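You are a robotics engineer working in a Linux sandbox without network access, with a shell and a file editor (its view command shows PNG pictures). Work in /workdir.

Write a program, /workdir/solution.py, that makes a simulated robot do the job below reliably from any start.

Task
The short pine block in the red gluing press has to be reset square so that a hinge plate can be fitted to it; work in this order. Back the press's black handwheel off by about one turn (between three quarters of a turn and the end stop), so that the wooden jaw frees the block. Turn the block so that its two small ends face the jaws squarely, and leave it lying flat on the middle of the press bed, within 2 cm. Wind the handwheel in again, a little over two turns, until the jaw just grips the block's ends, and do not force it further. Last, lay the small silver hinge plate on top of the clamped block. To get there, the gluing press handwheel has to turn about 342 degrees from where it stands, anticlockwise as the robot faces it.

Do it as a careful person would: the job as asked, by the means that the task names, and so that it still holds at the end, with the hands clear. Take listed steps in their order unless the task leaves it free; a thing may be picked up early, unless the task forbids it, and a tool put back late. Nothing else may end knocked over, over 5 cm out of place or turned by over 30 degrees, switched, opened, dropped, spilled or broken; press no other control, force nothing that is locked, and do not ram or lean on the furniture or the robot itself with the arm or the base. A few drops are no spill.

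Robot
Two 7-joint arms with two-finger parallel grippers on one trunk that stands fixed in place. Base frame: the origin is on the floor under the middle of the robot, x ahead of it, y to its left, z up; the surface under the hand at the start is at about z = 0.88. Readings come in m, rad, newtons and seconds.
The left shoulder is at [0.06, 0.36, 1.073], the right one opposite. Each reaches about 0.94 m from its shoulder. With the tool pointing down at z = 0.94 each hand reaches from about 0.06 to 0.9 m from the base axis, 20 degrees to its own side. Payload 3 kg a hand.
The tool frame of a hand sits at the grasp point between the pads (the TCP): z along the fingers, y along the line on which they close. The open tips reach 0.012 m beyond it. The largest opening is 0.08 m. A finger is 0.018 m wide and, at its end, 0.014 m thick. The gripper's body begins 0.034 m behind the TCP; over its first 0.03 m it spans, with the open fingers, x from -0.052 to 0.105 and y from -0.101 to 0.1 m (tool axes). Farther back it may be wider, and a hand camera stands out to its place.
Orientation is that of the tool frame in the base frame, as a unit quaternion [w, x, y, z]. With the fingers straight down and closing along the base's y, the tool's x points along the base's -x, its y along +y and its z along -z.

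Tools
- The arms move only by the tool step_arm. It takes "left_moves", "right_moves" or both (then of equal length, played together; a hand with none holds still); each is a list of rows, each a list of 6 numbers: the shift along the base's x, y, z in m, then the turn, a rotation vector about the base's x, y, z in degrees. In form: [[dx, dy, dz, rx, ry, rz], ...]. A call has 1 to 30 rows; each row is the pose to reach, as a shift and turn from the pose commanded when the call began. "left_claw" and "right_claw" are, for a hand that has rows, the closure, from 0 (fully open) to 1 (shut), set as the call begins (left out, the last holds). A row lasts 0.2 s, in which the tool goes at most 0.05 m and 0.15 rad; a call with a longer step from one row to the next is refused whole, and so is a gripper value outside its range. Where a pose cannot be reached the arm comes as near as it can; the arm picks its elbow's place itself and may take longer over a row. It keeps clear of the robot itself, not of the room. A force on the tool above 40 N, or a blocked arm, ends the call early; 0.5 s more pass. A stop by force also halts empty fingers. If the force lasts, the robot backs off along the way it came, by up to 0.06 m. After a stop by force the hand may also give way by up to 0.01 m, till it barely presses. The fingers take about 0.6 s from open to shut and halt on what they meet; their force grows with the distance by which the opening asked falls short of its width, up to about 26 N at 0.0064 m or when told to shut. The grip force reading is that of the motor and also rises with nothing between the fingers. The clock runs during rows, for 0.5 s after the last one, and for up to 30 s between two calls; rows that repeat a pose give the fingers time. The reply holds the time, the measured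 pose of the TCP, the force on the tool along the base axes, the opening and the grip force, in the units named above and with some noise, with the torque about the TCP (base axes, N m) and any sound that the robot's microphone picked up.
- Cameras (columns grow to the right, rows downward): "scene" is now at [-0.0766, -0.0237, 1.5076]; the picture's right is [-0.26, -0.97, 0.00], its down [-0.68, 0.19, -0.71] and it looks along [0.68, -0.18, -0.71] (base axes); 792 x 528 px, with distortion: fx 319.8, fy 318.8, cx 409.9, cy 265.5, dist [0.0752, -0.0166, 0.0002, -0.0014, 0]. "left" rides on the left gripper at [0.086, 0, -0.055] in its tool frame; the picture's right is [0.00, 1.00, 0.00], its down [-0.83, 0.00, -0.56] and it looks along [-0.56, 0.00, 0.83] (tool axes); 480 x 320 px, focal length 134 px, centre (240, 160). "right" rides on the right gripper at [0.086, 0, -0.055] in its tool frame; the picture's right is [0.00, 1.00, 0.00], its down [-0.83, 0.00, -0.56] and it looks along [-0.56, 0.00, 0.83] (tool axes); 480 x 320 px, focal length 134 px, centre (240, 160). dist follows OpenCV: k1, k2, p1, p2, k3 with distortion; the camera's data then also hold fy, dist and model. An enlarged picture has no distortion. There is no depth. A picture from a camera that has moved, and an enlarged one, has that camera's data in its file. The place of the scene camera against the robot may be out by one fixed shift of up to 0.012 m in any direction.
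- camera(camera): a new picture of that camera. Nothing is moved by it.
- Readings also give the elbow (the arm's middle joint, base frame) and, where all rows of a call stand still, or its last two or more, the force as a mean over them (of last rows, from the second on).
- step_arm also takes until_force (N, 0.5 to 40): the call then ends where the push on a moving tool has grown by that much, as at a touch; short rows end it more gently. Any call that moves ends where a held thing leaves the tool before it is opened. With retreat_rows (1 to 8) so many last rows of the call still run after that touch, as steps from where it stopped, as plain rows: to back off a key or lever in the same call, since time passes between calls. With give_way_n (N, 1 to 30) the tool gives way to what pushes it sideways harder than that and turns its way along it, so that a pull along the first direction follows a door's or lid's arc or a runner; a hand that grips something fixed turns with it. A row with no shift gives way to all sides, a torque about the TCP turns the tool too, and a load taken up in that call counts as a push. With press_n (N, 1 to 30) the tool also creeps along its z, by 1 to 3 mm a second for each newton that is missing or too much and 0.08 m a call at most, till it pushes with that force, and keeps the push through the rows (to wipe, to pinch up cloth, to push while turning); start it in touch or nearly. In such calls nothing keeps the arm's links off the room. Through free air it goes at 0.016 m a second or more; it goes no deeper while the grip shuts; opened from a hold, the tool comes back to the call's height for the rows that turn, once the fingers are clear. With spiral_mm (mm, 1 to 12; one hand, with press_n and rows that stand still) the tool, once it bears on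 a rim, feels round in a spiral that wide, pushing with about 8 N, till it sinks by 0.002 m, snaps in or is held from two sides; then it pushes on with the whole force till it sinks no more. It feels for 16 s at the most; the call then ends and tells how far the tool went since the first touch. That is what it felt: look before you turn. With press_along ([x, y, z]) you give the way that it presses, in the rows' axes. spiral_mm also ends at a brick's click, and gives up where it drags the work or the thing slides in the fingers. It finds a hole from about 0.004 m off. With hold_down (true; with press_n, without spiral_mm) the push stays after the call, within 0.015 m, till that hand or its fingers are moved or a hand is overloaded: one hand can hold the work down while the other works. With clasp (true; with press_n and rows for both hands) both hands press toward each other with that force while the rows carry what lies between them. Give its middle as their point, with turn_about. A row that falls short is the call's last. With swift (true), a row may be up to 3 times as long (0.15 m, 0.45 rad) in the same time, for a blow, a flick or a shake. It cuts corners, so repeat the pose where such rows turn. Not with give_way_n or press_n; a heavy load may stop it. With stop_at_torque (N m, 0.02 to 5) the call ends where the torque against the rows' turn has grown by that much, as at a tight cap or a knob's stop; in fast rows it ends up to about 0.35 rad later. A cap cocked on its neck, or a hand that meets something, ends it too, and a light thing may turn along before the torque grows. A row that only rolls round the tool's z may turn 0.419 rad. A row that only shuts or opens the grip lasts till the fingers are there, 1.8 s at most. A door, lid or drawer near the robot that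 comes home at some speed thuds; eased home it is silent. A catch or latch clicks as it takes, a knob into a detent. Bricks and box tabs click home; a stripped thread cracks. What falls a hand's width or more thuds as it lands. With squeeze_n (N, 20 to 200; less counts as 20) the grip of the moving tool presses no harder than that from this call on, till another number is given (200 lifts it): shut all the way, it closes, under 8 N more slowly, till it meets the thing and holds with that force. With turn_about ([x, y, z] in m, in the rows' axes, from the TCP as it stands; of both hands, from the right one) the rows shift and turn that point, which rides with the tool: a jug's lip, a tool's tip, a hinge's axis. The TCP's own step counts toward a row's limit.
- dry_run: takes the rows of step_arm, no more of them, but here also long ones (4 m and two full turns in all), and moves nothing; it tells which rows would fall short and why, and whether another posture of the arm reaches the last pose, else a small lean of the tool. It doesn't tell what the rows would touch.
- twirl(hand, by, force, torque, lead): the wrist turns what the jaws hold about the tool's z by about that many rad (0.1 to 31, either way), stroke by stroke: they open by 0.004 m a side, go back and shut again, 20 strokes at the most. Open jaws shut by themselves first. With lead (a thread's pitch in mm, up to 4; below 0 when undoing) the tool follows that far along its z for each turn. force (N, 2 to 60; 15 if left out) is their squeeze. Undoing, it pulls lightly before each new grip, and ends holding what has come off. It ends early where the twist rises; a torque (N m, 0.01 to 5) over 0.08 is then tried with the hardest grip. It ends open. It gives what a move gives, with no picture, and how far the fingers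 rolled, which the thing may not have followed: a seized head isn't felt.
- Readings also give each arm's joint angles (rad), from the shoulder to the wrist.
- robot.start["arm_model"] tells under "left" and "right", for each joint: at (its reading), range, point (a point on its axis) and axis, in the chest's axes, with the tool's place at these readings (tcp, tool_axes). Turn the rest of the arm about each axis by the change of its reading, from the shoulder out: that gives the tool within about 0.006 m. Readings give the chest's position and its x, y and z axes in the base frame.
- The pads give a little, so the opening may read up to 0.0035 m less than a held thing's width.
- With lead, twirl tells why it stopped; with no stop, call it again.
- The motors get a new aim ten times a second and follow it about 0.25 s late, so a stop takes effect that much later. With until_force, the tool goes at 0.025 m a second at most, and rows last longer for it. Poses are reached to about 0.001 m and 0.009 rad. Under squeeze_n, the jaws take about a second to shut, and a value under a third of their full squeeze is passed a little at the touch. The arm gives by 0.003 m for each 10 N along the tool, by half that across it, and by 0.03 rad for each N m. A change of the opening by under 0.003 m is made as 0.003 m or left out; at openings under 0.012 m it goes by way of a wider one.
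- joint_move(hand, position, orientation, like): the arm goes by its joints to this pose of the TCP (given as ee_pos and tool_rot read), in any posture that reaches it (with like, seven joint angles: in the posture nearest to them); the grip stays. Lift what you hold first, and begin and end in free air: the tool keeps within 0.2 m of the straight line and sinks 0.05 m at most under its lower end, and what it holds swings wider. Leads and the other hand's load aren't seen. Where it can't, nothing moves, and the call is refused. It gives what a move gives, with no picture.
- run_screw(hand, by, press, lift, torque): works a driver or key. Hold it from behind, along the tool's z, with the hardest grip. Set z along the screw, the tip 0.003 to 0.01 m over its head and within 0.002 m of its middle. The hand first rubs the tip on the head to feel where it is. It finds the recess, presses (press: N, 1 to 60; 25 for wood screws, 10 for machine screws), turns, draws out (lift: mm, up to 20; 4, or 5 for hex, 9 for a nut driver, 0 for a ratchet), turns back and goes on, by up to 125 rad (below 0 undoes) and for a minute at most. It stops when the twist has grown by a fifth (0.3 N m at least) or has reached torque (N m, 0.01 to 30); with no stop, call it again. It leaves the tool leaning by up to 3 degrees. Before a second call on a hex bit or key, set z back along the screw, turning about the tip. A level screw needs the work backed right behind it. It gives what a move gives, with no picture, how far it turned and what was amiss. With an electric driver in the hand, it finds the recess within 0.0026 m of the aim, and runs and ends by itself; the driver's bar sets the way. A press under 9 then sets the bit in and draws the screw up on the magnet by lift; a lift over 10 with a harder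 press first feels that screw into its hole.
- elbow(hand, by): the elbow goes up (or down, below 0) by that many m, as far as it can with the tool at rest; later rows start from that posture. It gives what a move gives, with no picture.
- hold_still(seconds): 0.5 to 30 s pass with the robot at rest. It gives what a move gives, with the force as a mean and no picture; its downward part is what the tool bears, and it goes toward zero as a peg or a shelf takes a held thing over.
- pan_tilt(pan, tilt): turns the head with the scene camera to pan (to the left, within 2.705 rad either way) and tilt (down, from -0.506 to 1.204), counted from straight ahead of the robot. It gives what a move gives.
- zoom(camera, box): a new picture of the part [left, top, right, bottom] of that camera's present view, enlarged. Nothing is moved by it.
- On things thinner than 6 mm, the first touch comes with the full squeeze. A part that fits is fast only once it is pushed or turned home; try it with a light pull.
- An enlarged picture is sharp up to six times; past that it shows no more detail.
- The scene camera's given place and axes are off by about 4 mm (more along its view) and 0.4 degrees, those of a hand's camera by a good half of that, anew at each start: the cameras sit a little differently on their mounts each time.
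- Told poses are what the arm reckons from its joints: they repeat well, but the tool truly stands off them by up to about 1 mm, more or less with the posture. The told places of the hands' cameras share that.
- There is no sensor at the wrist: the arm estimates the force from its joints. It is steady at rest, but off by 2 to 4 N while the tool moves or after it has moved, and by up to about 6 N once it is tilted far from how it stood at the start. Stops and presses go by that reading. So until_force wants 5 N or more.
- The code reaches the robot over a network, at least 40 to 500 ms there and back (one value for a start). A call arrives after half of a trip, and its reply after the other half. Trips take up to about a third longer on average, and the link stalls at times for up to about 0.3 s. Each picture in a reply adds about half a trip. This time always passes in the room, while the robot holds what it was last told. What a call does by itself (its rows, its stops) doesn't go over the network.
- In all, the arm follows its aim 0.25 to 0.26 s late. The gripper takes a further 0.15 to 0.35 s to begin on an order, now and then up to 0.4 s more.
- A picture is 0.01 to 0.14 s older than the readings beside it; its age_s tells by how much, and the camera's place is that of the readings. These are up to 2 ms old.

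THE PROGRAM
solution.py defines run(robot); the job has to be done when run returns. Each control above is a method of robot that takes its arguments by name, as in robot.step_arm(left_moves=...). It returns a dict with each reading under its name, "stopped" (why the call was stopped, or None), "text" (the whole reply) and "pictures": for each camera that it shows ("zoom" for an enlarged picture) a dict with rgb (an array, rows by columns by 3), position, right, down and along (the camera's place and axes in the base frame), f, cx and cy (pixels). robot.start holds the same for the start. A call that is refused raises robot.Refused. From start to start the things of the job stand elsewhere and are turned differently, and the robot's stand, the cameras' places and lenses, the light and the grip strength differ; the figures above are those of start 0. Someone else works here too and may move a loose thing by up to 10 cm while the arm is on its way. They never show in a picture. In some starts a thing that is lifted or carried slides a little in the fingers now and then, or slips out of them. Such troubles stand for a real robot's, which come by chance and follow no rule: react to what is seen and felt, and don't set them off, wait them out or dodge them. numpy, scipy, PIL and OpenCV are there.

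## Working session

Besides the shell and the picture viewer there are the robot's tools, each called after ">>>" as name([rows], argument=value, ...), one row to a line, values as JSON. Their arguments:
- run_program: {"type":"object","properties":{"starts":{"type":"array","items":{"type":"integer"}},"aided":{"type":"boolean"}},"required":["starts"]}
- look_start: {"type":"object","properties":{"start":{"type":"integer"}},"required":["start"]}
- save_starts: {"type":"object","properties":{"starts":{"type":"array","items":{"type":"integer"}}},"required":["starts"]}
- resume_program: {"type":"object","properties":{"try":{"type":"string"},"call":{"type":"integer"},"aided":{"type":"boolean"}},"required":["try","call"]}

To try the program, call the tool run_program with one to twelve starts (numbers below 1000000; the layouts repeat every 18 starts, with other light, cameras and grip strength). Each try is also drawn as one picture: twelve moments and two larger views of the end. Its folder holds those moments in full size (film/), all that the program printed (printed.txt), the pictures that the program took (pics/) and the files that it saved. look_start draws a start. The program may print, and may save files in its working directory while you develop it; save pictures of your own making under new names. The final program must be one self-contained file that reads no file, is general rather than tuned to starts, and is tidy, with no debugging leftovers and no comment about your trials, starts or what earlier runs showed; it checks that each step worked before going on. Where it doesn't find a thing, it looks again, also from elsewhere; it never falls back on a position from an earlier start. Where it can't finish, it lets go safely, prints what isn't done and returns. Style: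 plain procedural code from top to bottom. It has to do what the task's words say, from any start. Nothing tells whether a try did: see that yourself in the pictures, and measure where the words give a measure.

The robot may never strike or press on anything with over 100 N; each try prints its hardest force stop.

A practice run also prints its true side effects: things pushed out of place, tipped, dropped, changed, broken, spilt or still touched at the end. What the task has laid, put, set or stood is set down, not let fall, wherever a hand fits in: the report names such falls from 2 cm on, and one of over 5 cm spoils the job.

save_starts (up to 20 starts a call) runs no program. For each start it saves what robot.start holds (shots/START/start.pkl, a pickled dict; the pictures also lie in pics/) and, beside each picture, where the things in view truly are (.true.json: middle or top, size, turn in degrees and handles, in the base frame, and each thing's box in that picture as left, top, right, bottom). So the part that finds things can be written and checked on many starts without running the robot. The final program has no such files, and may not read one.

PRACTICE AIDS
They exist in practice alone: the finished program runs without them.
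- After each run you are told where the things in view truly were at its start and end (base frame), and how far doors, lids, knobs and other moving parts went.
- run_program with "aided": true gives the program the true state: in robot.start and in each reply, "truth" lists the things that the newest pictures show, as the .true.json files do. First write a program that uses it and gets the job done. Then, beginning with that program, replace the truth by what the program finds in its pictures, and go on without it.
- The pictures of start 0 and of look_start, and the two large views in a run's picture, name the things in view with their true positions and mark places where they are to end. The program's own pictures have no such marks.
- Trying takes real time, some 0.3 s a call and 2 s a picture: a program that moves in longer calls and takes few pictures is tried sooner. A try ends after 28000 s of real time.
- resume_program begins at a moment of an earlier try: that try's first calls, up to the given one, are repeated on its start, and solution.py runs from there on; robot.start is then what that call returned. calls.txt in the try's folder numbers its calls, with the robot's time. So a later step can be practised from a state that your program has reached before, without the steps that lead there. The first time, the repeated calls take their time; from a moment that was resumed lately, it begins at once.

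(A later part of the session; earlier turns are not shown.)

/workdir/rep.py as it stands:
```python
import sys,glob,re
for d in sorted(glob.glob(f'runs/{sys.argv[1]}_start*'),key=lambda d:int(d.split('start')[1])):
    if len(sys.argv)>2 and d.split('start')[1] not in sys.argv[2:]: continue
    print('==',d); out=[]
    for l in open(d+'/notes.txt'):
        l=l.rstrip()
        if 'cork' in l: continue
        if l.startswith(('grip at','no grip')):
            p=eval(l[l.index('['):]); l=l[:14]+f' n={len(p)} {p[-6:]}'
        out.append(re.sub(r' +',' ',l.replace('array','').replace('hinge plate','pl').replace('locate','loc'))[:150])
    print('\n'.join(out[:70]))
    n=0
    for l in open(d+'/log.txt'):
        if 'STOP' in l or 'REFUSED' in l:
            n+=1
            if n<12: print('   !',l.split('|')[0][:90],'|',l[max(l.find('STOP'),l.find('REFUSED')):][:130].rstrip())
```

>>> run_program(starts=[19,20,21,25,26,28,31,33,35])

```text
start 19: the program ran to its end; ended at 407 s after 193 calls; force stops 0; side effects: none; picture: runs/020_start19/film.png
truly, at the start (base frame, m): gluing press handwheel middle [0.328, -0.107, 0.952], turned to 432.0 degrees (shut 0.0, open 1080.0); pine offcut middle [0.618, -0.055, 0.916], turned 26.0 degrees; gluing press bed top [0.613, -0.1, 0.9], turned -90.0 degrees; hinge plate middle [0.659, 0.087, 0.885], turned -79.0 degrees; glue pot switch middle [0.646, -0.518, 0.906], turned to -7.0 degrees (shut -7.0, open 7.0); compressor regulator middle [0.79, 0.005, 1.13], turned to -0.0 degrees (shut 0.0, open 180.0); compressor switch middle [0.798, 0.05, 1.08], turned to -7.0 degrees (shut -7.0, open 7.0); cork sanding block middle [0.44, 0.092, 0.896], turned 8.0 degrees; glue brush middle [0.458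, -0.562, 0.887], turned 80.0 degrees; gluing press jaw middle [0.553, -0.1, 0.922], slid to 0.012 (shut 0.0, open 0.03); compressor relief pull middle [0.762, -0.07, 1.01], slid to -0.0 (shut 0.0, open 0.008); compressor drain valve middle [0.765, 0.153, 0.935], turned to -0.0 degrees (shut 0.0, open 90.0); thin packers drawer middle [0.895, 0.169, 1.226], slid to 0.0 (shut 0.0, open 0.13); thick packers drawer middle [0.895, 0.033, 1.226], slid to -0.0 (shut 0.0, open 0.13); steel knobs drawer middle [0.895, 0.305, 1.226], slid to 0.0 (shut 0.0, open 0.13); glue pot plug middle [0.963, -0.27, 1.059], turned -90.0 degrees
truly, at the end (base frame, m): gluing press handwheel middle [0.328, -0.099, 0.943], turned to 910.8 degrees (shut 0.0, open 1080.0); pine offcut middle [0.625, -0.101, 0.916], turned 0.0 degrees; gluing press bed top [0.613, -0.1, 0.9], turned -90.0 degrees; hinge plate middle [0.623, -0.102, 0.937], turned -90.0 degrees; cork sanding block middle [0.44, 0.092, 0.896], turned 8.0 degrees; air clamp ram middle [0.5, -0.79, 0.968], slid to -0.0 (shut 0.0, open 0.045); compressor regulator middle [0.79, 0.005, 1.13], turned to -0.0 degrees (shut 0.0, open 180.0); compressor switch middle [0.798, 0.05, 1.08], turned to -7.0 degrees (shut -7.0, open 7.0); glue brush middle [0.458, -0.562, 0.887], turned 80.0 degrees; gluing press jaw middle [0.566, -0.1, 0.922], slid to 0.0253 (shut 0.0, open 0.03); compressor drain valve middle [0.765, 0.153, 0.935], turned to -0.0 degrees (shut 0.0, open 90.0); compressor relief pull middle [0.762, -0.07, 1.01], slid to -0.0 (shut 0.0, open 0.008); front left screw middle [0.52, 0.501, 0.982], turned to 0.0 degrees (shut 0.0, open 1800.0); glue pot switch middle [0.646, -0.518, 0.906], turned to -7.0 degrees (shut -7.0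, open 7.0); air clamp valve middle [0.497, -0.885, 0.943], turned to 0.0 degrees (shut 0.0, open 90.0); thin packers drawer middle [0.895, 0.169, 1.226], slid to 0.0 (shut 0.0, open 0.13)
truly, parts that move: gluing press handwheel turns from 0 (shut) to 1080 (open) degrees: 432 at the start, 85.1 to 910.8 on the way, 910.8 at the end; glue pot switch turns from -7 (shut) to 7 (open) degrees: -7 at the start, -7 to -7 on the way, -7 at the end; compressor regulator turns from 0 (shut) to 180 (open) degrees: -0 at the start, -0 to -0 on the way, -0 at the end; compressor switch turns from -7 (shut) to 7 (open) degrees: -7 at the start, -7 to -7 on the way, -7 at the end; gluing press jaw slides from 0 (shut) to 30 (open) mm: 12 at the start, 2.4 to 25.3 on the way, 25.3 at the end; compressor relief pull slides from 0 (shut) to 8 (open) mm: -0 at the start, -0 to -0 on the way, -0 at the end; compressor drain valve turns from 0 (shut) to 90 (open) degrees: -0 at the start, -0 to -0 on the way, -0 at the end; thin packers drawer slides from 0 (shut) to 130 (open) mm: 0 at the start, 0 to 0 on the way, 0 at the end
Done: the block is clamped square, with the hinge plate on it.

start 20: the program ran to its end; ended at 413 s after 207 calls; force stops 0; side effects: none; picture: runs/020_start20/film.png
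truly, at the start (base frame, m): gluing press handwheel middle [0.328, -0.107, 0.952], turned to 432.0 degrees (shut 0.0, open 1080.0); pine offcut middle [0.618, -0.055, 0.916], turned 26.0 degrees; gluing press bed top [0.613, -0.1, 0.9], turned -90.0 degrees; hinge plate middle [0.601, 0.128, 0.885], turned 16.0 degrees; front right screw middle [0.52, 0.239, 0.982], turned to 0.0 degrees (shut 0.0, open 1800.0); compressor regulator middle [0.79, 0.005, 1.13], turned to -0.0 degrees (shut 0.0, open 180.0); compressor switch middle [0.798, 0.05, 1.08], turned to -7.0 degrees (shut -7.0, open 7.0); gluing press jaw middle [0.553, -0.1, 0.922], slid to 0.012 (shut 0.0, open 0.03); cork sanding block middle [0.44, 0.1, 0.896], turned 8.0 degrees; compressor drain valve middle [0.765, 0.153, 0.935], turned to -0.0 degrees (shut 0.0, open 90.0); thin packers drawer middle [0.895, 0.169, 1.226], slid to 0.0 (shut 0.0, open 0.13); compressor relief pull middle [0.762, -0.07, 1.01], slid to -0.0 (shut 0.0, open 0.008); brown plugs drawer middle [0.895, 0.169, 1.307], slid to 0.0 (shut 0.0, open 0.13); thick packers drawer middle [0.895, 0.033, 1.226], slid to -0.0 (shut 0.0, open 0.13); coach screws drawer middle [0.895, 0.033, 1.307], slid to 0.0 (shut 0.0, open 0.13); steel knobs drawer middle [0.895, 0.305, 1.226], slid to 0.0 (shut 0.0, open 0.13)
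truly, at the end (base frame, m): gluing press handwheel middle [0.328, -0.098, 0.943], turned to 912.3 degrees (shut 0.0, open 1080.0); pine offcut middle [0.625, -0.099, 0.916], turned 0.0 degrees; gluing press bed top [0.613, -0.1, 0.9], turned -90.0 degrees; hinge plate middle [0.624, -0.097, 0.937], turned 92.0 degrees; cork sanding block middle [0.44, 0.1, 0.896], turned 8.0 degrees; air clamp ram middle [0.5, -0.79, 0.968], slid to -0.0 (shut 0.0, open 0.045); compressor regulator middle [0.79, 0.005, 1.13], turned to -0.0 degrees (shut 0.0, open 180.0); compressor switch middle [0.798, 0.05, 1.08], turned to -7.0 degrees (shut -7.0, open 7.0); glue brush middle [0.458, -0.562, 0.887], turned 80.0 degrees; gluing press jaw middle [0.566, -0.1, 0.922], slid to 0.0253 (shut 0.0, open 0.03); compressor drain valve middle [0.765, 0.153, 0.935], turned to -0.0 degrees (shut 0.0, open 90.0); compressor relief pull middle [0.762, -0.07, 1.01], slid to -0.0 (shut 0.0, open 0.008); glue pot switch middle [0.646, -0.518, 0.906], turned to -7.0 degrees (shut -7.0, open 7.0); air clamp valve middle [0.497, -0.885, 0.943], turned to 0.0 degrees (shut 0.0, open 90.0); thin packers drawer middle [0.895, 0.169, 1.226], slid to 0.0 (shut 0.0, open 0.13); thick packers drawer middle [0.895, 0.033, 1.226], slid to -0.0 (shut 0.0, open 0.13)
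truly, parts that move: gluing press handwheel turns from 0 (shut) to 1080 (open) degrees: 432 at the start, 89 to 912.3 on the way, 912.3 at the end; front right screw turns from 0 (shut) to 1800 (open) degrees: 0 at the start, 0 to 0 on the way, 0 at the end; compressor regulator turns from 0 (shut) to 180 (open) degrees: -0 at the start, -0 to -0 on the way, -0 at the end; compressor switch turns from -7 (shut) to 7 (open) degrees: -7 at the start, -7 to -7 on the way, -7 at the end; gluing press jaw slides from 0 (shut) to 30 (open) mm: 12 at the start, 2.5 to 25.3 on the way, 25.3 at the end; compressor drain valve turns from 0 (shut) to 90 (open) degrees: -0 at the start, -0 to -0 on the way, -0 at the end; thin packers drawer slides from 0 (shut) to 130 (open) mm: 0 at the start, 0 to 0 on the way, 0 at the end; compressor relief pull slides from 0 (shut) to 8 (open) mm: -0 at the start, -0 to -0 on the way, -0 at the end
Done: the block is clamped square, with the hinge plate on it.

start 21: the program ran to its end; ended at 433 s after 199 calls; force stops 0; side effects: none; picture: runs/020_start21/film.png
truly, at the start (base frame, m): gluing press handwheel middle [0.328, -0.057, 0.952], turned to 432.0 degrees (shut 0.0, open 1080.0); pine offcut middle [0.618, -0.005, 0.916], turned 26.0 degrees; gluing press bed top [0.613, -0.05, 0.9], turned -90.0 degrees; hinge plate middle [0.692, 0.095, 0.885], turned -155.0 degrees; front right screw middle [0.52, 0.289, 0.982], turned to 0.0 degrees (shut 0.0, open 1800.0); cork sanding block middle [0.44, 0.112, 0.896], turned 8.0 degrees; compressor switch middle [0.798, 0.1, 1.08], turned to -7.0 degrees (shut -7.0, open 7.0); compressor drain valve middle [0.765, 0.203, 0.935], turned to -0.0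 degrees (shut 0.0, open 90.0); compressor regulator middle [0.79, 0.055, 1.13], turned to -0.0 degrees (shut 0.0, open 180.0); gluing press jaw middle [0.553, -0.05, 0.922], slid to 0.012 (shut 0.0, open 0.03); compressor relief pull middle [0.762, -0.02, 1.01], slid to -0.0 (shut 0.0, open 0.008); front left screw middle [0.52, 0.551, 0.982], turned to 0.0 degrees (shut 0.0, open 1800.0); glue pot switch middle [0.646, -0.468, 0.906], turned to -7.0 degrees (shut -7.0, open 7.0); front left screw thread middle [0.52, 0.551, 0.962], slid to 0.0 (shut 0.0, open 0.015); compressor fan middle [0.875, -0.046, 1.12], turned to 0.0 degrees (shut 0.0, open 360.0); glue pot plug middle [0.963, -0.22, 1.059], turned -90.0 degrees
truly, at the end (base frame, m): gluing press handwheel middle [0.328, -0.048, 0.943], turned to 913.0 degrees (shut 0.0, open 1080.0); pine offcut middle [0.625, -0.051, 0.916], turned 0.0 degrees; gluing press bed top [0.613, -0.05, 0.9], turned -90.0 degrees; hinge plate middle [0.623, -0.052, 0.937], turned 180.0 degrees; front right screw middle [0.52, 0.289, 0.982], turned to 0.0 degrees (shut 0.0, open 1800.0); cork sanding block middle [0.44, 0.112, 0.896], turned 8.0 degrees; air clamp ram middle [0.5, -0.74, 0.968], slid to -0.0 (shut 0.0, open 0.045); compressor regulator middle [0.79, 0.055, 1.13], turned to -0.0 degrees (shut 0.0, open 180.0); compressor switch middle [0.798, 0.1, 1.08], turned to -7.0 degrees (shut -7.0, open 7.0); gluing press jaw middle [0.566, -0.05, 0.922], slid to 0.0254 (shut 0.0, open 0.03); glue brush middle [0.458, -0.512, 0.887], turned 80.0 degrees; compressor drain valve middle [0.765, 0.203, 0.935], turned to -0.0 degrees (shut 0.0, open 90.0); air clamp valve middle [0.497, -0.835, 0.943], turned to 0.0 degrees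 (shut 0.0, open 90.0); compressor relief pull middle [0.762, -0.02, 1.01], slid to -0.0 (shut 0.0, open 0.008); front left screw middle [0.52, 0.551, 0.982], turned to 0.0 degrees (shut 0.0, open 1800.0); front left screw thread middle [0.52, 0.551, 0.962], slid to 0.0 (shut 0.0, open 0.015)
truly, parts that move: gluing press handwheel turns from 0 (shut) to 1080 (open) degrees: 432 at the start, 85.8 to 913 on the way, 913 at the end; front right screw turns from 0 (shut) to 1800 (open) degrees: 0 at the start, 0 to 0 on the way, 0 at the end; compressor switch turns from -7 (shut) to 7 (open) degrees: -7 at the start, -7 to -7 on the way, -7 at the end; compressor drain valve turns from 0 (shut) to 90 (open) degrees: -0 at the start, -0 to -0 on the way, -0 at the end; compressor regulator turns from 0 (shut) to 180 (open) degrees: -0 at the start, -0 to -0 on the way, -0 at the end; gluing press jaw slides from 0 (shut) to 30 (open) mm: 12 at the start, 2.4 to 25.4 on the way, 25.4 at the end; compressor relief pull slides from 0 (shut) to 8 (open) mm: -0 at the start, -0 to -0 on the way, -0 at the end; front left screw turns from 0 (shut) to 1800 (open) degrees: 0 at the start, 0 to 0 on the way, 0 at the end
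Done: the block is clamped square, with the hinge plate on it.

start 25: the program ran to its end; ended at 460 s after 205 calls; force stops 0; side effects: none; picture: runs/020_start25/film.png
truly, at the start (base frame, m): gluing press handwheel middle [0.278, -0.057, 0.952], turned to 432.0 degrees (shut 0.0, open 1080.0); pine offcut middle [0.568, -0.005, 0.916], turned 26.0 degrees; gluing press bed top [0.563, -0.05, 0.9], turned -90.0 degrees; hinge plate middle [0.694, 0.151, 0.885], turned 142.0 degrees; front right screw middle [0.47, 0.289, 0.982], turned to 0.0 degrees (shut 0.0, open 1800.0); cork sanding block middle [0.503, 0.2, 0.896], turned 8.0 degrees; compressor switch middle [0.748, 0.1, 1.08], turned to -7.0 degrees (shut -7.0, open 7.0); compressor drain valve middle [0.715, 0.203, 0.935], turned to -0.0 degrees (shut 0.0, open 90.0); compressor regulator middle [0.74, 0.055, 1.13], turned to -0.0 degrees (shut 0.0, open 180.0); glue pot switch middle [0.596, -0.468, 0.906], turned to -7.0 degrees (shut -7.0, open 7.0); thin packers drawer middle [0.845, 0.219, 1.226], slid to 0.0 (shut 0.0, open 0.13); front left screw middle [0.47, 0.551, 0.982], turned to 0.0 degrees (shut 0.0, open 1800.0); compressor relief pull middle [0.712, -0.02, 1.01], slid to -0.0 (shut 0.0, open 0.008); front left screw thread middle [0.47, 0.551, 0.962], slid to 0.0 (shut 0.0, open 0.015); gluing press jaw middle [0.503, -0.05, 0.922], slid to 0.012 (shut 0.0, open 0.03); glue pot plug middle [0.913, -0.22, 1.059], turned -90.0 degrees
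truly, at the end (base frame, m): gluing press handwheel middle [0.278, -0.049, 0.943], turned to 910.5 degrees (shut 0.0, open 1080.0); pine offcut middle [0.575, -0.048, 0.916], turned 0.0 degrees; gluing press bed top [0.563, -0.05, 0.9], turned -90.0 degrees; hinge plate middle [0.572, -0.046, 0.937], turned 85.0 degrees; front right screw middle [0.47, 0.289, 0.982], turned to 0.0 degrees (shut 0.0, open 1800.0); cork sanding block middle [0.503, 0.2, 0.896], turned 8.0 degrees; air clamp ram middle [0.45, -0.74, 0.968], slid to -0.0 (shut 0.0, open 0.045); compressor regulator middle [0.74, 0.055, 1.13], turned to -0.0 degrees (shut 0.0, open 180.0); compressor switch middle [0.748, 0.1, 1.08], turned to -7.0 degrees (shut -7.0, open 7.0); gluing press jaw middle [0.516, -0.05, 0.922], slid to 0.0253 (shut 0.0, open 0.03); glue brush middle [0.408, -0.512, 0.887], turned 80.0 degrees; air clamp valve middle [0.447, -0.835, 0.943], turned to 0.0 degrees (shut 0.0, open 90.0); compressor drain valve middle [0.715, 0.203, 0.935], turned to -0.0 degrees (shut 0.0, open 90.0); front left screw middle [0.47, 0.551, 0.982], turned to 0.0 degrees (shut 0.0, open 1800.0); glue pot switch middle [0.596, -0.468, 0.906], turned to -7.0 degrees (shut -7.0, open 7.0); compressor relief pull middle [0.712, -0.02, 1.01], slid to -0.0 (shut 0.0, open 0.008)
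truly, parts that move: gluing press handwheel turns from 0 (shut) to 1080 (open) degrees: 432 at the start, 86.7 to 910.5 on the way, 910.5 at the end; front right screw turns from 0 (shut) to 1800 (open) degrees: 0 at the start, 0 to 0 on the way, 0 at the end; compressor switch turns from -7 (shut) to 7 (open) degrees: -7 at the start, -7 to -7 on the way, -7 at the end; compressor drain valve turns from 0 (shut) to 90 (open) degrees: -0 at the start, -0 to -0 on the way, -0 at the end; compressor regulator turns from 0 (shut) to 180 (open) degrees: -0 at the start, -0 to -0 on the way, -0 at the end; glue pot switch turns from -7 (shut) to 7 (open) degrees: -7 at the start, -7 to -7 on the way, -7 at the end; thin packers drawer slides from 0 (shut) to 130 (open) mm: 0 at the start, 0 to 0 on the way, 0 at the end; front left screw turns from 0 (shut) to 1800 (open) degrees: 0 at the start, 0 to 0 on the way, 0 at the end
Done: the block is clamped square, with the hinge plate on it.

start 26: the program ran to its end; ended at 431 s after 219 calls; force stops 0; side effects: none; picture: runs/020_start26/film.png
truly, at the start (base frame, m): gluing press handwheel middle [0.328, -0.107, 0.952], turned to 432.0 degrees (shut 0.0, open 1080.0); pine offcut middle [0.618, -0.055, 0.916], turned 26.0 degrees; gluing press bed top [0.613, -0.1, 0.9], turned -90.0 degrees; hinge plate middle [0.388, 0.025, 0.885], turned -38.0 degrees; front right screw middle [0.52, 0.239, 0.982], turned to 0.0 degrees (shut 0.0, open 1800.0); front right screw thread middle [0.52, 0.239, 0.962], slid to 0.0 (shut 0.0, open 0.015); back right screw middle [0.64, 0.239, 0.967], turned to 1800.0 degrees (shut 0.0, open 1800.0); cork sanding block middle [0.44, 0.116, 0.896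], turned 8.0 degrees; compressor regulator middle [0.79, 0.005, 1.13], turned to -0.0 degrees (shut 0.0, open 180.0); compressor switch middle [0.798, 0.05, 1.08], turned to -7.0 degrees (shut -7.0, open 7.0); gluing press jaw middle [0.553, -0.1, 0.922], slid to 0.012 (shut 0.0, open 0.03); compressor drain valve middle [0.765, 0.153, 0.935], turned to -0.0 degrees (shut 0.0, open 90.0); compressor relief pull middle [0.762, -0.07, 1.01], slid to -0.0 (shut 0.0, open 0.008); glue brush middle [0.458, -0.562, 0.887], turned 80.0 degrees; glue pot switch middle [0.646, -0.518, 0.906], turned to -7.0 degrees (shut -7.0, open 7.0); front left screw middle [0.52, 0.501, 0.982], turned to 0.0 degrees (shut 0.0, open 1800.0)
truly, at the end (base frame, m): gluing press handwheel middle [0.328, -0.098, 0.943], turned to 912.5 degrees (shut 0.0, open 1080.0); pine offcut middle [0.625, -0.1, 0.916], turned 0.0 degrees; gluing press bed top [0.613, -0.1, 0.9], turned -90.0 degrees; hinge plate middle [0.625, -0.101, 0.937], turned -123.0 degrees; cork sanding block middle [0.44, 0.116, 0.896], turned 8.0 degrees; air clamp ram middle [0.5, -0.79, 0.968], slid to -0.0 (shut 0.0, open 0.045); compressor regulator middle [0.79, 0.005, 1.13], turned to -0.0 degrees (shut 0.0, open 180.0); compressor switch middle [0.798, 0.05, 1.08], turned to -7.0 degrees (shut -7.0, open 7.0); glue brush middle [0.458, -0.562, 0.887], turned 80.0 degrees; gluing press jaw middle [0.566, -0.1, 0.922], slid to 0.0253 (shut 0.0, open 0.03); compressor drain valve middle [0.765, 0.153, 0.935], turned to -0.0 degrees (shut 0.0, open 90.0); front left screw middle [0.52, 0.501, 0.982], turned to 0.0 degrees (shut 0.0, open 1800.0); compressor relief pull middle [0.762, -0.07, 1.01], slid to -0.0 (shut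 0.0, open 0.008); front left screw thread middle [0.52, 0.501, 0.962], slid to 0.0 (shut 0.0, open 0.015); glue pot switch middle [0.646, -0.518, 0.906], turned to -7.0 degrees (shut -7.0, open 7.0); air clamp valve middle [0.497, -0.885, 0.943], turned to 0.0 degrees (shut 0.0, open 90.0)
truly, parts that move: gluing press handwheel turns from 0 (shut) to 1080 (open) degrees: 432 at the start, 83.7 to 912.5 on the way, 912.5 at the end; front right screw turns from 0 (shut) to 1800 (open) degrees: 0 at the start, 0 to 0 on the way, 0 at the end; front right screw thread slides from 0 (shut) to 15 (open) mm: 0 at the start, 0 to 0 on the way, 0 at the end; back right screw turns from 0 (shut) to 1800 (open) degrees: 1800 at the start, 1800 to 1800 on the way, 1800 at the end; compressor regulator turns from 0 (shut) to 180 (open) degrees: -0 at the start, -0 to -0 on the way, -0 at the end; compressor switch turns from -7 (shut) to 7 (open) degrees: -7 at the start, -7 to -7 on the way, -7 at the end; gluing press jaw slides from 0 (shut) to 30 (open) mm: 12 at the start, 2.3 to 25.3 on the way, 25.3 at the end; compressor drain valve turns from 0 (shut) to 90 (open) degrees: -0 at the start, -0 to -0 on the way, -0 at the end
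Done: the block is clamped square, with the hinge plate on it.

start 28: the program ran to its end; ended at 425 s after 211 calls; force stops 0; side effects: none; picture: runs/020_start28/film.png
truly, at the start (base frame, m): gluing press handwheel middle [0.228, -0.107, 0.952], turned to 432.0 degrees (shut 0.0, open 1080.0); pine offcut middle [0.518, -0.055, 0.916], turned 26.0 degrees; gluing press bed top [0.513, -0.1, 0.9], turned -90.0 degrees; hinge plate middle [0.604, 0.094, 0.885], turned -40.0 degrees; front right screw middle [0.42, 0.239, 0.982], turned to 0.0 degrees (shut 0.0, open 1800.0); back right screw middle [0.54, 0.239, 0.967], turned to 1800.0 degrees (shut 0.0, open 1800.0); front right screw thread middle [0.42, 0.239, 0.962], slid to 0.0 (shut 0.0, open 0.015); compressor switch middle [0.698, 0.05, 1.08], turned to -7.0 degrees (shut -7.0, open 7.0); compressor drain valve middle [0.665, 0.153, 0.935], turned to -0.0 degrees (shut 0.0, open 90.0); compressor relief pull middle [0.662, -0.07, 1.01], slid to -0.0 (shut 0.0, open 0.008); cork sanding block middle [0.34, 0.029, 0.896], turned 8.0 degrees; gluing press jaw middle [0.453, -0.1, 0.922], slid to 0.012 (shut 0.0, open 0.03); glue pot switch middle [0.546, -0.518, 0.906], turned to -7.0 degrees (shut -7.0, open 7.0); glue brush middle [0.358, -0.562, 0.887], turned 80.0 degrees; carpenter pencil middle [0.78, 0.099, 0.884], turned 70.0 degrees; drill driver middle [0.763, 0.415, 1.022], turned 100.0 degrees
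truly, at the end (base frame, m): gluing press handwheel middle [0.228, -0.098, 0.943], turned to 913.1 degrees (shut 0.0, open 1080.0); pine offcut middle [0.525, -0.1, 0.916], turned 0.0 degrees; gluing press bed top [0.513, -0.1, 0.9], turned -90.0 degrees; hinge plate middle [0.523, -0.1, 0.937], turned 0.0 degrees; front right screw middle [0.42, 0.239, 0.982], turned to 0.0 degrees (shut 0.0, open 1800.0); cork sanding block middle [0.34, 0.029, 0.896], turned 8.0 degrees; air clamp ram middle [0.4, -0.79, 0.968], slid to -0.0 (shut 0.0, open 0.045); compressor regulator middle [0.69, 0.005, 1.13], turned to -0.0 degrees (shut 0.0, open 180.0); compressor switch middle [0.698, 0.05, 1.08], turned to -7.0 degrees (shut -7.0, open 7.0); glue brush middle [0.358, -0.562, 0.887], turned 80.0 degrees; gluing press jaw middle [0.466, -0.1, 0.922], slid to 0.0254 (shut 0.0, open 0.03); glue pot switch middle [0.546, -0.518, 0.906], turned to -7.0 degrees (shut -7.0, open 7.0); compressor drain valve middle [0.665, 0.153, 0.935], turned to -0.0 degrees (shut 0.0, open 90.0); front left screw middle [0.42, 0.501, 0.982], turned to 0.0 degrees (shut 0.0, open 1800.0); compressor relief pull middle [0.662, -0.07, 1.01], slid to -0.0 (shut 0.0, open 0.008); front left screw thread middle [0.42, 0.501, 0.962], slid to 0.0 (shut 0.0, open 0.015)
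truly, parts that move: gluing press handwheel turns from 0 (shut) to 1080 (open) degrees: 432 at the start, 86.1 to 913.1 on the way, 913.1 at the end; front right screw turns from 0 (shut) to 1800 (open) degrees: 0 at the start, 0 to 0 on the way, 0 at the end; back right screw turns from 0 (shut) to 1800 (open) degrees: 1800 at the start, 1800 to 1800 on the way, 1800 at the end; front right screw thread slides from 0 (shut) to 15 (open) mm: 0 at the start, 0 to 0 on the way, 0 at the end; compressor switch turns from -7 (shut) to 7 (open) degrees: -7 at the start, -7 to -7 on the way, -7 at the end; compressor drain valve turns from 0 (shut) to 90 (open) degrees: -0 at the start, -0 to -0 on the way, -0 at the end; compressor relief pull slides from 0 (shut) to 8 (open) mm: -0 at the start, -0 to -0 on the way, -0 at the end; gluing press jaw slides from 0 (shut) to 30 (open) mm: 12 at the start, 2.4 to 25.4 on the way, 25.4 at the end
Done: the block is clamped square, with the hinge plate on it.

start 31: the program ran to its end; ended at 434 s after 217 calls; force stops 0; side effects: none; picture: runs/020_start31/film.png
truly, at the start (base frame, m): gluing press handwheel middle [0.228, -0.107, 0.952], turned to 432.0 degrees (shut 0.0, open 1080.0); pine offcut middle [0.518, -0.055, 0.916], turned 26.0 degrees; gluing press bed top [0.513, -0.1, 0.9], turned -90.0 degrees; hinge plate middle [0.631, 0.099, 0.885], turned -128.0 degrees; compressor regulator middle [0.69, 0.005, 1.13], turned to -0.0 degrees (shut 0.0, open 180.0); compressor switch middle [0.698, 0.05, 1.08], turned to -7.0 degrees (shut -7.0, open 7.0); thick packers drawer middle [0.795, 0.033, 1.226], slid to -0.0 (shut 0.0, open 0.13); compressor relief pull middle [0.662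, -0.07, 1.01], slid to -0.0 (shut 0.0, open 0.008); thin packers drawer middle [0.795, 0.169, 1.226], slid to 0.0 (shut 0.0, open 0.13); coach screws drawer middle [0.795, 0.033, 1.307], slid to 0.0 (shut 0.0, open 0.13); odd fixings drawer middle [0.795, -0.103, 1.226], slid to 0.0 (shut 0.0, open 0.13); compressor drain valve middle [0.665, 0.153, 0.935], turned to -0.0 degrees (shut 0.0, open 90.0); drill bits drawer middle [0.795, -0.103, 1.307], slid to -0.0 (shut 0.0, open 0.13); glue pot switch middle [0.546, -0.518, 0.906], turned to -7.0 degrees (shut -7.0, open 7.0); steel knobs drawer middle [0.795, 0.305, 1.226], slid to 0.0 (shut 0.0, open 0.13); glue brush middle [0.358, -0.562, 0.887], turned 80.0 degrees
truly, at the end (base frame, m): gluing press handwheel middle [0.228, -0.098, 0.943], turned to 912.5 degrees (shut 0.0, open 1080.0); pine offcut middle [0.525, -0.1, 0.916], turned 0.0 degrees; gluing press bed top [0.513, -0.1, 0.9], turned -90.0 degrees; hinge plate middle [0.523, -0.099, 0.937], turned -90.0 degrees; cork sanding block middle [0.372, 0.15, 0.896], turned 8.0 degrees; air clamp ram middle [0.4, -0.79, 0.968], slid to -0.0 (shut 0.0, open 0.045); compressor regulator middle [0.69, 0.005, 1.13], turned to -0.0 degrees (shut 0.0, open 180.0); compressor switch middle [0.698, 0.05, 1.08], turned to -7.0 degrees (shut -7.0, open 7.0); glue brush middle [0.358, -0.562, 0.887], turned 80.0 degrees; gluing press jaw middle [0.466, -0.1, 0.922], slid to 0.0253 (shut 0.0, open 0.03); glue pot switch middle [0.546, -0.518, 0.906], turned to -7.0 degrees (shut -7.0, open 7.0); compressor drain valve middle [0.665, 0.153, 0.935], turned to -0.0 degrees (shut 0.0, open 90.0); front left screw middle [0.42, 0.501, 0.982], turned to 0.0 degrees (shut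 0.0, open 1800.0); compressor relief pull middle [0.662, -0.07, 1.01], slid to -0.0 (shut 0.0, open 0.008); air clamp valve middle [0.397, -0.885, 0.943], turned to 0.0 degrees (shut 0.0, open 90.0); thin packers drawer middle [0.795, 0.169, 1.226], slid to 0.0 (shut 0.0, open 0.13)
truly, parts that move: gluing press handwheel turns from 0 (shut) to 1080 (open) degrees: 432 at the start, 85.8 to 912.6 on the way, 912.5 at the end; compressor regulator turns from 0 (shut) to 180 (open) degrees: -0 at the start, -0 to -0 on the way, -0 at the end; compressor switch turns from -7 (shut) to 7 (open) degrees: -7 at the start, -7 to -7 on the way, -7 at the end; thick packers drawer slides from 0 (shut) to 130 (open) mm: -0 at the start, -0 to -0 on the way, -0 at the end; compressor relief pull slides from 0 (shut) to 8 (open) mm: -0 at the start, -0 to -0 on the way, -0 at the end; thin packers drawer slides from 0 (shut) to 130 (open) mm: 0 at the start, 0 to 0 on the way, 0 at the end; coach screws drawer slides from 0 (shut) to 130 (open) mm: 0 at the start, 0 to 0 on the way, 0 at the end; odd fixings drawer slides from 0 (shut) to 130 (open) mm: 0 at the start, 0 to 0 on the way, 0 at the end
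Done: the block is clamped square, with the hinge plate on it.

start 33: the program ran to its end; ended at 414 s after 192 calls; force stops 0; side effects: none; picture: runs/020_start33/film.png
truly, at the start (base frame, m): gluing press handwheel middle [0.278, -0.157, 0.952], turned to 432.0 degrees (shut 0.0, open 1080.0); pine offcut middle [0.568, -0.105, 0.916], turned 26.0 degrees; gluing press bed top [0.563, -0.15, 0.9], turned -90.0 degrees; hinge plate middle [0.651, -0.025, 0.885], turned 18.0 degrees; compressor regulator middle [0.74, -0.045, 1.13], turned to -0.0 degrees (shut 0.0, open 180.0); compressor switch middle [0.748, 0.0, 1.08], turned to -7.0 degrees (shut -7.0, open 7.0); compressor relief pull middle [0.712, -0.12, 1.01], slid to -0.0 (shut 0.0, open 0.008); gluing press jaw middle [0.503, -0.15, 0.922], slid to 0.012 (shut 0.0, open 0.03); cork sanding block middle [0.39, 0.024, 0.896], turned 8.0 degrees; thick packers drawer middle [0.845, -0.017, 1.226], slid to -0.0 (shut 0.0, open 0.13); compressor drain valve middle [0.715, 0.103, 0.935], turned to -0.0 degrees (shut 0.0, open 90.0); thin packers drawer middle [0.845, 0.119, 1.226], slid to 0.0 (shut 0.0, open 0.13); glue brush middle [0.408, -0.612, 0.887], turned 80.0 degrees; odd fixings drawer middle [0.845, -0.153, 1.226], slid to 0.0 (shut 0.0, open 0.13); glue pot switch middle [0.596, -0.568, 0.906], turned to -7.0 degrees (shut -7.0, open 7.0); drill bits drawer middle [0.845, -0.153, 1.307], slid to -0.0 (shut 0.0, open 0.13)
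truly, at the end (base frame, m): gluing press handwheel middle [0.278, -0.148, 0.943], turned to 912.7 degrees (shut 0.0, open 1080.0); pine offcut middle [0.575, -0.15, 0.916], turned 0.0 degrees; gluing press bed top [0.563, -0.15, 0.9], turned -90.0 degrees; hinge plate middle [0.573, -0.15, 0.937], turned 70.0 degrees; cork sanding block middle [0.39, 0.024, 0.896], turned 8.0 degrees; compressor regulator middle [0.74, -0.045, 1.13], turned to -0.0 degrees (shut 0.0, open 180.0); compressor switch middle [0.748, 0.0, 1.08], turned to -7.0 degrees (shut -7.0, open 7.0); glue brush middle [0.408, -0.612, 0.887], turned 80.0 degrees; air clamp ram middle [0.45, -0.84, 0.968], slid to -0.0 (shut 0.0, open 0.045); gluing press jaw middle [0.516, -0.15, 0.922], slid to 0.0254 (shut 0.0, open 0.03); glue pot switch middle [0.596, -0.568, 0.906], turned to -7.0 degrees (shut -7.0, open 7.0); compressor drain valve middle [0.715, 0.103, 0.935], turned to -0.0 degrees (shut 0.0, open 90.0); compressor relief pull middle [0.712, -0.12, 1.01], slid to -0.0 (shut 0.0, open 0.008); thin packers drawer middle [0.845, 0.119, 1.226], slid to 0.0 (shut 0.0, open 0.13); thick packers drawer middle [0.845, -0.017, 1.226], slid to -0.0 (shut 0.0, open 0.13); brown plugs drawer middle [0.845, 0.119, 1.307], slid to 0.0 (shut 0.0, open 0.13)
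truly, parts that move: gluing press handwheel turns from 0 (shut) to 1080 (open) degrees: 432 at the start, 88.3 to 912.7 on the way, 912.7 at the end; compressor regulator turns from 0 (shut) to 180 (open) degrees: -0 at the start, -0 to -0 on the way, -0 at the end; compressor switch turns from -7 (shut) to 7 (open) degrees: -7 at the start, -7 to -7 on the way, -7 at the end; compressor relief pull slides from 0 (shut) to 8 (open) mm: -0 at the start, -0 to -0 on the way, -0 at the end; gluing press jaw slides from 0 (shut) to 30 (open) mm: 12 at the start, 2.5 to 25.4 on the way, 25.4 at the end; thick packers drawer slides from 0 (shut) to 130 (open) mm: -0 at the start, -0 to -0 on the way, -0 at the end; compressor drain valve turns from 0 (shut) to 90 (open) degrees: -0 at the start, -0 to -0 on the way, -0 at the end; thin packers drawer slides from 0 (shut) to 130 (open) mm: 0 at the start, 0 to 0 on the way, 0 at the end
Done: the block is clamped square, with the hinge plate on it.

start 35: the program ran to its end; ended at 415 s after 200 calls; force stops 0; side effects: none; picture: runs/020_start35/film.png
truly, at the start (base frame, m): gluing press handwheel middle [0.278, -0.107, 0.952], turned to 432.0 degrees (shut 0.0, open 1080.0); pine offcut middle [0.568, -0.055, 0.916], turned 26.0 degrees; gluing press bed top [0.563, -0.1, 0.9], turned -90.0 degrees; hinge plate middle [0.674, 0.129, 0.885], turned -6.0 degrees; compressor regulator middle [0.74, 0.005, 1.13], turned to -0.0 degrees (shut 0.0, open 180.0); compressor switch middle [0.748, 0.05, 1.08], turned to -7.0 degrees (shut -7.0, open 7.0); front right screw middle [0.47, 0.239, 0.982], turned to 0.0 degrees (shut 0.0, open 1800.0); compressor relief pull middle [0.712,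 -0.07, 1.01], slid to -0.0 (shut 0.0, open 0.008); compressor drain valve middle [0.715, 0.153, 0.935], turned to -0.0 degrees (shut 0.0, open 90.0); glue pot switch middle [0.596, -0.518, 0.906], turned to -7.0 degrees (shut -7.0, open 7.0); cork sanding block middle [0.506, 0.15, 0.896], turned 8.0 degrees; gluing press jaw middle [0.503, -0.1, 0.922], slid to 0.012 (shut 0.0, open 0.03); compressor fan middle [0.825, -0.096, 1.12], turned to 0.0 degrees (shut 0.0, open 360.0); glue brush middle [0.408, -0.562, 0.887], turned 80.0 degrees; glue pot plug middle [0.913, -0.27, 1.059], turned -90.0 degrees; glue pot cord middle [0.855, -0.331, 0.916]
truly, at the end (base frame, m): gluing press handwheel middle [0.278, -0.099, 0.943], turned to 911.8 degrees (shut 0.0, open 1080.0); pine offcut middle [0.575, -0.1, 0.916], turned 0.0 degrees; gluing press bed top [0.563, -0.1, 0.9], turned -90.0 degrees; hinge plate middle [0.573, -0.099, 0.937], turned 0.0 degrees; front right screw middle [0.47, 0.239, 0.982], turned to 0.0 degrees (shut 0.0, open 1800.0); cork sanding block middle [0.506, 0.15, 0.896], turned 8.0 degrees; air clamp ram middle [0.45, -0.79, 0.968], slid to -0.0 (shut 0.0, open 0.045); compressor regulator middle [0.74, 0.005, 1.13], turned to -0.0 degrees (shut 0.0, open 180.0); compressor switch middle [0.748, 0.05, 1.08], turned to -7.0 degrees (shut -7.0, open 7.0); glue brush middle [0.408, -0.562, 0.887], turned 80.0 degrees; gluing press jaw middle [0.516, -0.1, 0.922], slid to 0.0253 (shut 0.0, open 0.03); compressor drain valve middle [0.715, 0.153, 0.935], turned to -0.0 degrees (shut 0.0, open 90.0); glue pot switch middle [0.596, -0.518, 0.906], turned to -7.0 degrees (shut -7.0, open 7.0); compressor relief pull middle [0.712, -0.07, 1.01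], slid to -0.0 (shut 0.0, open 0.008); air clamp valve middle [0.447, -0.885, 0.943], turned to 0.0 degrees (shut 0.0, open 90.0); thin packers drawer middle [0.845, 0.169, 1.226], slid to 0.0 (shut 0.0, open 0.13)
truly, parts that move: gluing press handwheel turns from 0 (shut) to 1080 (open) degrees: 432 at the start, 88.5 to 911.8 on the way, 911.8 at the end; compressor regulator turns from 0 (shut) to 180 (open) degrees: -0 at the start, -0 to -0 on the way, -0 at the end; compressor switch turns from -7 (shut) to 7 (open) degrees: -7 at the start, -7 to -7 on the way, -7 at the end; front right screw turns from 0 (shut) to 1800 (open) degrees: 0 at the start, 0 to 0 on the way, 0 at the end; compressor relief pull slides from 0 (shut) to 8 (open) mm: -0 at the start, -0 to -0 on the way, -0 at the end; compressor drain valve turns from 0 (shut) to 90 (open) degrees: -0 at the start, -0 to -0 on the way, -0 at the end; glue pot switch turns from -7 (shut) to 7 (open) degrees: -7 at the start, -7 to -7 on the way, -7 at the end; gluing press jaw slides from 0 (shut) to 30 (open) mm: 12 at the start, 2.5 to 25.3 on the way, 25.3 at the end
Done: the block is clamped square, with the hinge plate on it.
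```

```bash
cd /workdir; python rep.py 020 | grep -v -E "^(scene|site| jaw| loc block| grip \(6|.*carried True None 0.043| holds 0.043| set down 0.00[01]. 0.043)" | cut -c1-140; grep -h "grip at" runs/020_start{19,25}/notes.txt | sed 's/, / /g' | cut -c1-400
```

```text
== runs/020_start19
 handle fit 62 0.87
 handle fit 70 0.8
 handle at 70
 set down 0.001 0.0432 [1.3, 0.3, -0.2]
 handle fit 94 0.91
 handle fit 84 0.91
 handle at 84
grip at 918.27 n=41 [10.1, 11.1, 12.3, 12.1, 14.2, 15.8]
 loc pl [0.68, 0.26] [ 0.0445 0.1875 0. -1.3265]
 grip (0, ([0.0454, 0.1877, 0.013 ]), ([11., 0.]), 0.053)
 loc pl [0.78] [ 0.0449 0.1872 0. -1.3265]
 loc pl [0.73] [ 0.0473 0.1872 0. -1.3265]
 holds 0.0412 [-0.0004 0.0001 0.0001]
 route 0.045 0.0
 carried True None 0.0412 [ 0.01 -0.001 0.077]
 set down 0.0012 0.0412 [0.9, -1.4, 1.3]
 loc pl [0.03, 0.06, 0.78] [ 0.0082 -0.0014 0.052 -1.6057]
== runs/020_start20
 handle fit 78 0.91
 handle fit 72 0.87
 handle at 72
 handle fit 92 0.92
 handle fit 88 0.9
 handle at 88
grip at 918.03 n=57 [10.1, 10.1, 11.6, 12.5, 14.5, 15.9]
 loc pl [0.78, 0.23] [-0.0125 0.228 0. 0.3491]
 grip (11, ([-0.012 , 0.2278, 0.0144]), ([-71., -10.]), 0.053)
 loc pl [0.75] [-0.0125 0.2273 0. 0.2094]
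 loc pl [0.73] [-0.0122 0.2284 0. 0.2094]
 holds 0.0413 [ 0.0005 -0.0001 -0.0002]
 route 0.045 0.0
 carried True None 0.0413 [0.011 0.002 0.079]
 set down 0.0006 0.0413 [0.1, 0.4, 2.6]
 loc pl [0.04, 0.06, 0.66] [0.0088 0.0025 0.052 1.6057]
== runs/020_start21
 handle fit 64 0.89
 handle fit 70 0.9
 handle at 70
 handle fit 90 0.92
 handle fit 84 0.88
 handle at 84
grip at 921.23 n=47 [12.3, 13.1, 11.4, 14.1, 15.8, 20.3]
 loc pl [0.64, 0.27] [ 0.079 0.1455 0. -2.7227]
 grip (27, ([0.0918, 0.152 , 0.0165]), ([26., 0.]), 0.026)
 loc pl [0.83] [ 0.0788 0.1453 0. -2.7227]
 loc pl [0.79] [ 0.0792 0.145 0. -2.7227]
 holds 0.0148 [-0.0004 -0.0002 0.0005]
 route 0.045 0.0
 carried True None 0.0148 [ 0.024 -0.002 0.081]
 set down 0.0011 0.0148 [-0.4, -1.0, 1.9]
 loc pl [0.04, 0.06, 0.81] [ 0.0087 -0.0014 0.052 -3.1416]
== runs/020_start25
 handle fit 78 0.9
 handle fit 70 0.87
 handle at 70
 set down 0.001 0.0433 [0.6, -0.3, 2.9]
 handle fit 90 0.91
 handle fit 86 0.86
 handle at 86
grip at 916.04 n=56 [11.6, 11.5, 13.7, 12.2, 14.9, 16.5]
 loc pl [0.76, 0.02] [0.1315 0.201 0. 2.4435]
 grip (105, ([0.1314, 0.201 , 0.0159]), ([28., 30.]), 0.055)
 loc pl [0.73] [0.1324 0.2005 0. 2.4435]
 loc pl [0.69] [0.1324 0.2001 0. 2.4435]
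 route 0.045 -30.0
 set down 0.001 0.0433 [-0.3, 0.2, 1.4]
 loc pl [0.03, 0.05, 0.73] [0.0071 0.004 0.052 1.4661]
== runs/020_start26
 handle fit 60 0.88
 handle fit 70 0.83
 handle at 70
 handle fit 92 0.88
 handle fit 84 0.89
 handle at 84
grip at 919.62 n=58 [8.2, 7.4, 8.8, 9.5, 12.0, 14.5]
 loc pl [0.73, 0.24] [-0.224 0.1275 0. -0.6283]
 grip (2, ([-0.2252, 0.1268, 0.013 ]), ([-128., 0.]), 0.053)
 loc pl [0.74] [-0.2257 0.1263 0. -0.6283]
 loc pl [0.2] None
 hidden look 1.0 0.03
 grip (21, ([-0.2252, 0.1268, 0.0154]), ([ 52., -20.]), 0.053)
 loc pl [0.71, 0.23] [-0.2165 0.0765 0. -0.6283]
 grip (102, ([-0.216 , 0.0761, 0.0144]), ([-98., 10.]), 0.055)
 loc pl [0.78] [-0.2165 0.0741 0. -0.7679]
 loc pl [0.78] [-0.216 0.0736 0. -0.7679]
 holds 0.0428 [-0.0003 -0.0002 0.0005]
 route 0.064 -180.0
 carried True None 0.0428 [ 0.011 -0. 0.079]
 set down 0.0007 0.0428 [0.4, -1.0, 3.1]
 loc pl [0.04, 0.06, 0.77] [ 0.0109 -0.0005 0.052 -2.1642]
== runs/020_start28
 handle fit 62 0.89
 handle fit 70 0.82
 handle at 70
 handle fit 90 0.91
 handle fit 86 0.83
 handle at 86
grip at 921.42 n=53 [12.5, 11.8, 14.6, 13.7, 17.1, 21.4]
 loc pl [0.69, 0.2] [ 0.091 0.195 0. -0.6283]
 grip (28, ([0.0915, 0.1945, 0.0154]), ([50., 20.]), 0.053)
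 loc pl [0.56] [ 0.091 0.194 0. -0.6283]
 loc pl [0.07] None
 hidden look 1.0 0.04
 grip (30, ([0.0915, 0.1945, 0.0154]), ([-130., -20.]), 0.053)
 loc pl [0.67, 0.21] [ 0.076 0.1335 0. -0.7679]
 grip (19, ([0.0742, 0.1346, 0.0144]), ([-42., 10.]), 0.061)
 loc pl [0.72] [ 0.0775 0.1306 0. -0.7679]
 loc pl [0.71] [ 0.0785 0.132 0. -0.7679]
 holds 0.0488 [-0.0002 0.0005 -0.0008]
 route 0.045 0.0
 carried True None 0.0488 [ 0.007 -0. 0.078]
 set down 0.0009 0.0488 [2.4, 0.7, 3.2]
 loc pl [0.04, 0.05, 0.78] [0.0088 0.0013 0.052 0.0698]
== runs/020_start31
 handle fit 74 0.93
 handle fit 70 0.94
 handle at 70
 set down 0.0044 0.043 [0.5, 1.2, -1.9]
 handle fit 88 0.91
 handle fit 84 0.84
 handle at 84
grip at 916.82 n=55 [10.0, 10.8, 9.9, 10.4, 11.7, 17.0]
 loc pl [0.73, 0.04] [ 0.118 0.1995 0. -2.3038]
 grip (84, ([0.1203, 0.2021, 0.0159]), ([37., 30.]), 0.064)
 loc pl [0.71] [ 0.1195 0.1992 0. -2.3038]
 loc pl [0.16] None
 hidden look 1.0 0.02
 grip (109, ([0.1185, 0.1997, 0.0159]), ([-13., 30.]), 0.055)
 loc pl [0.68, 0.04] [ 0.034 0.2235 0. -2.3038]
 grip (1, ([0.034 , 0.2229, 0.013 ]), ([-40., 0.]), 0.053)
 loc pl [0.65] [ 0.0335 0.2224 0. -2.3038]
 loc pl [0.69] [ 0.0339 0.2215 0. -2.3038]
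 holds 0.0409 [-0.0003 0.0004 0.0001]
 route 0.045 0.0
 carried True None 0.0409 [0.01 0. 0.077]
 set down 0.0046 0.0409 [1.5, 0.2, 1.0]
 loc pl [0.03, 0.05, 0.78] [ 0.0087 0.0012 0.052 -1.6057]
   ! 68 step_arm move<feel_to<set_down<carry [0.0, 0.0, -0.0044, 0.0, 0.0, 0.0]  | STOP ["stopped in row 3 (left hand): the force on the too
   ! 69 step_arm move<feel_to<set_down<carry [-0.0001, -0.0, -0.0044, 0.1146, 0.0002, 0.0001]  | STOP ["stopped in row 3 (left hand): the fo
   ! 211 step_arm move<feel_to<set_down<carry [0.0, 0.0, -0.0128, 0.0, 0.0, -0.0]  | STOP ["stopped in row 2 (left hand): the force on the t
   ! 212 step_arm move<feel_to<set_down<carry [0.0004, -0.0001, -0.0046, -0.0003, -0.1146, -0.1 | STOP ["stopped in row 2 (left hand): the f
== runs/020_start33
 handle fit 58 0.86
 handle fit 70 0.79
 handle at 70
 handle fit 94 0.9
 handle fit 88 0.94
 handle at 88
grip at 920.16 n=41 [11.6, 12.4, 12.6, 14.7, 15.7, 17.9]
 loc pl [0.58, 0.06] [0.088 0.1275 0. 0.3491]
 grip (81, ([0.0878, 0.1262, 0.0154]), ([-52., 20.]), 0.056)
 loc pl [0.62] [0.0888 0.1257 0. 0.3491]
 loc pl [0.6] [0.0877 0.1236 0. 0.3491]
 route 0.045 0.0
 loc pl [0.02, 0.05, 0.78] [ 0.0083 -0.0005 0.052 1.1868]
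== runs/020_start35
 handle fit 82 0.87
 handle fit 72 0.8
 handle at 72
 handle fit 92 0.91
 handle fit 88 0.9
 handle at 88
grip at 915.85 n=35 [9.6, 9.7, 10.4, 9.7, 11.1, 14.5]
 loc pl [0.78, 0.02] [ 0.1105 0.2295 0. -0.0698]
 grip (41, ([0.1119, 0.2298, 0.0179]), ([-5., 10.]), 0.026)
 loc pl [0.77] [ 0.1114 0.2278 0. -0.0698]
 loc pl [0.68] [ 0.1132 0.2278 0. -0.0698]
 holds 0.0148 [0.0007 0.0002 0.0009]
 route 0.045 0.0
 carried False stopped in row 7 (left hand): the held thing left the tool; the commanded pose is now the measured one 0.0 [0.01 0.2 0.063]
 loc pl [0.73, 0.08] [ 0.0325 0.21 0. -0.0698]
 grip (8, ([0.0301, 0.2103, 0.013 ]), ([-6., 0.]), 0.061)
 loc pl [0.79] [ 0.0341 0.2095 0. -0.0698]
 loc pl [0.78] [ 0.0338 0.2088 0. -0.0698]
 holds 0.0488 [ 0.0002 0.0001 -0.0001]
 route 0.045 0.0
 carried True None 0.0488 [0.008 0. 0.077]
 set down 0.001 0.0488 [0.8, 0.2, 3.9]
 loc pl [0.02, 0.05, 0.74] [0.0083 0.001 0.052 0.0698]
   ! 68 step_arm move<feel_to<set_down<carry [0.0, 0.0, -0.0043, 0.0, 0.0, 0.0]  | STOP ["stopped in row 3 (left hand): the force on the too
   ! 180 step_arm move<carry<lay_plate<run [-0.0939, -0.2295, 0.0193, 0.0172, -0.0058, 5.1761]  | STOP ['stopped in row 7 (left hand): the h
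grip at 918.2749192298537 [9.6 11.0 8.2 7.1 5.9 4.3 5.6 6.3 6.1 5.6 6.3 7.8 6.9 6.7 8.4 8.9 10.2 9.6 9.5 9.1 9.1 9.3 10.3 10.7 10.9 10.5 10.7 9.9 9.4 8.9 8.3 8.4 9.6 9.5 11.1 10.1 11.1 12.3 12.1 14.2 15.8]
grip at 916.0487436826759 [5.6 6.4 6.3 6.6 7.0 5.5 5.2 4.8 4.8 5.8 7.5 6.2 7.7 6.9 8.5 8.4 7.0 7.4 5.9 7.9 6.3 7.3 8.6 7.4 7.3 8.9 8.8 11.1 9.3 9.6 9.0 9.9 10.1 9.8 10.0 8.3 9.5 9.1 8.2 7.9 9.0 10.5 10.5 9.5 10.2 10.9 10.2 10.8 8.7 9.3 11.6 11.5 13.7 12.2 14.9 16.5]
```

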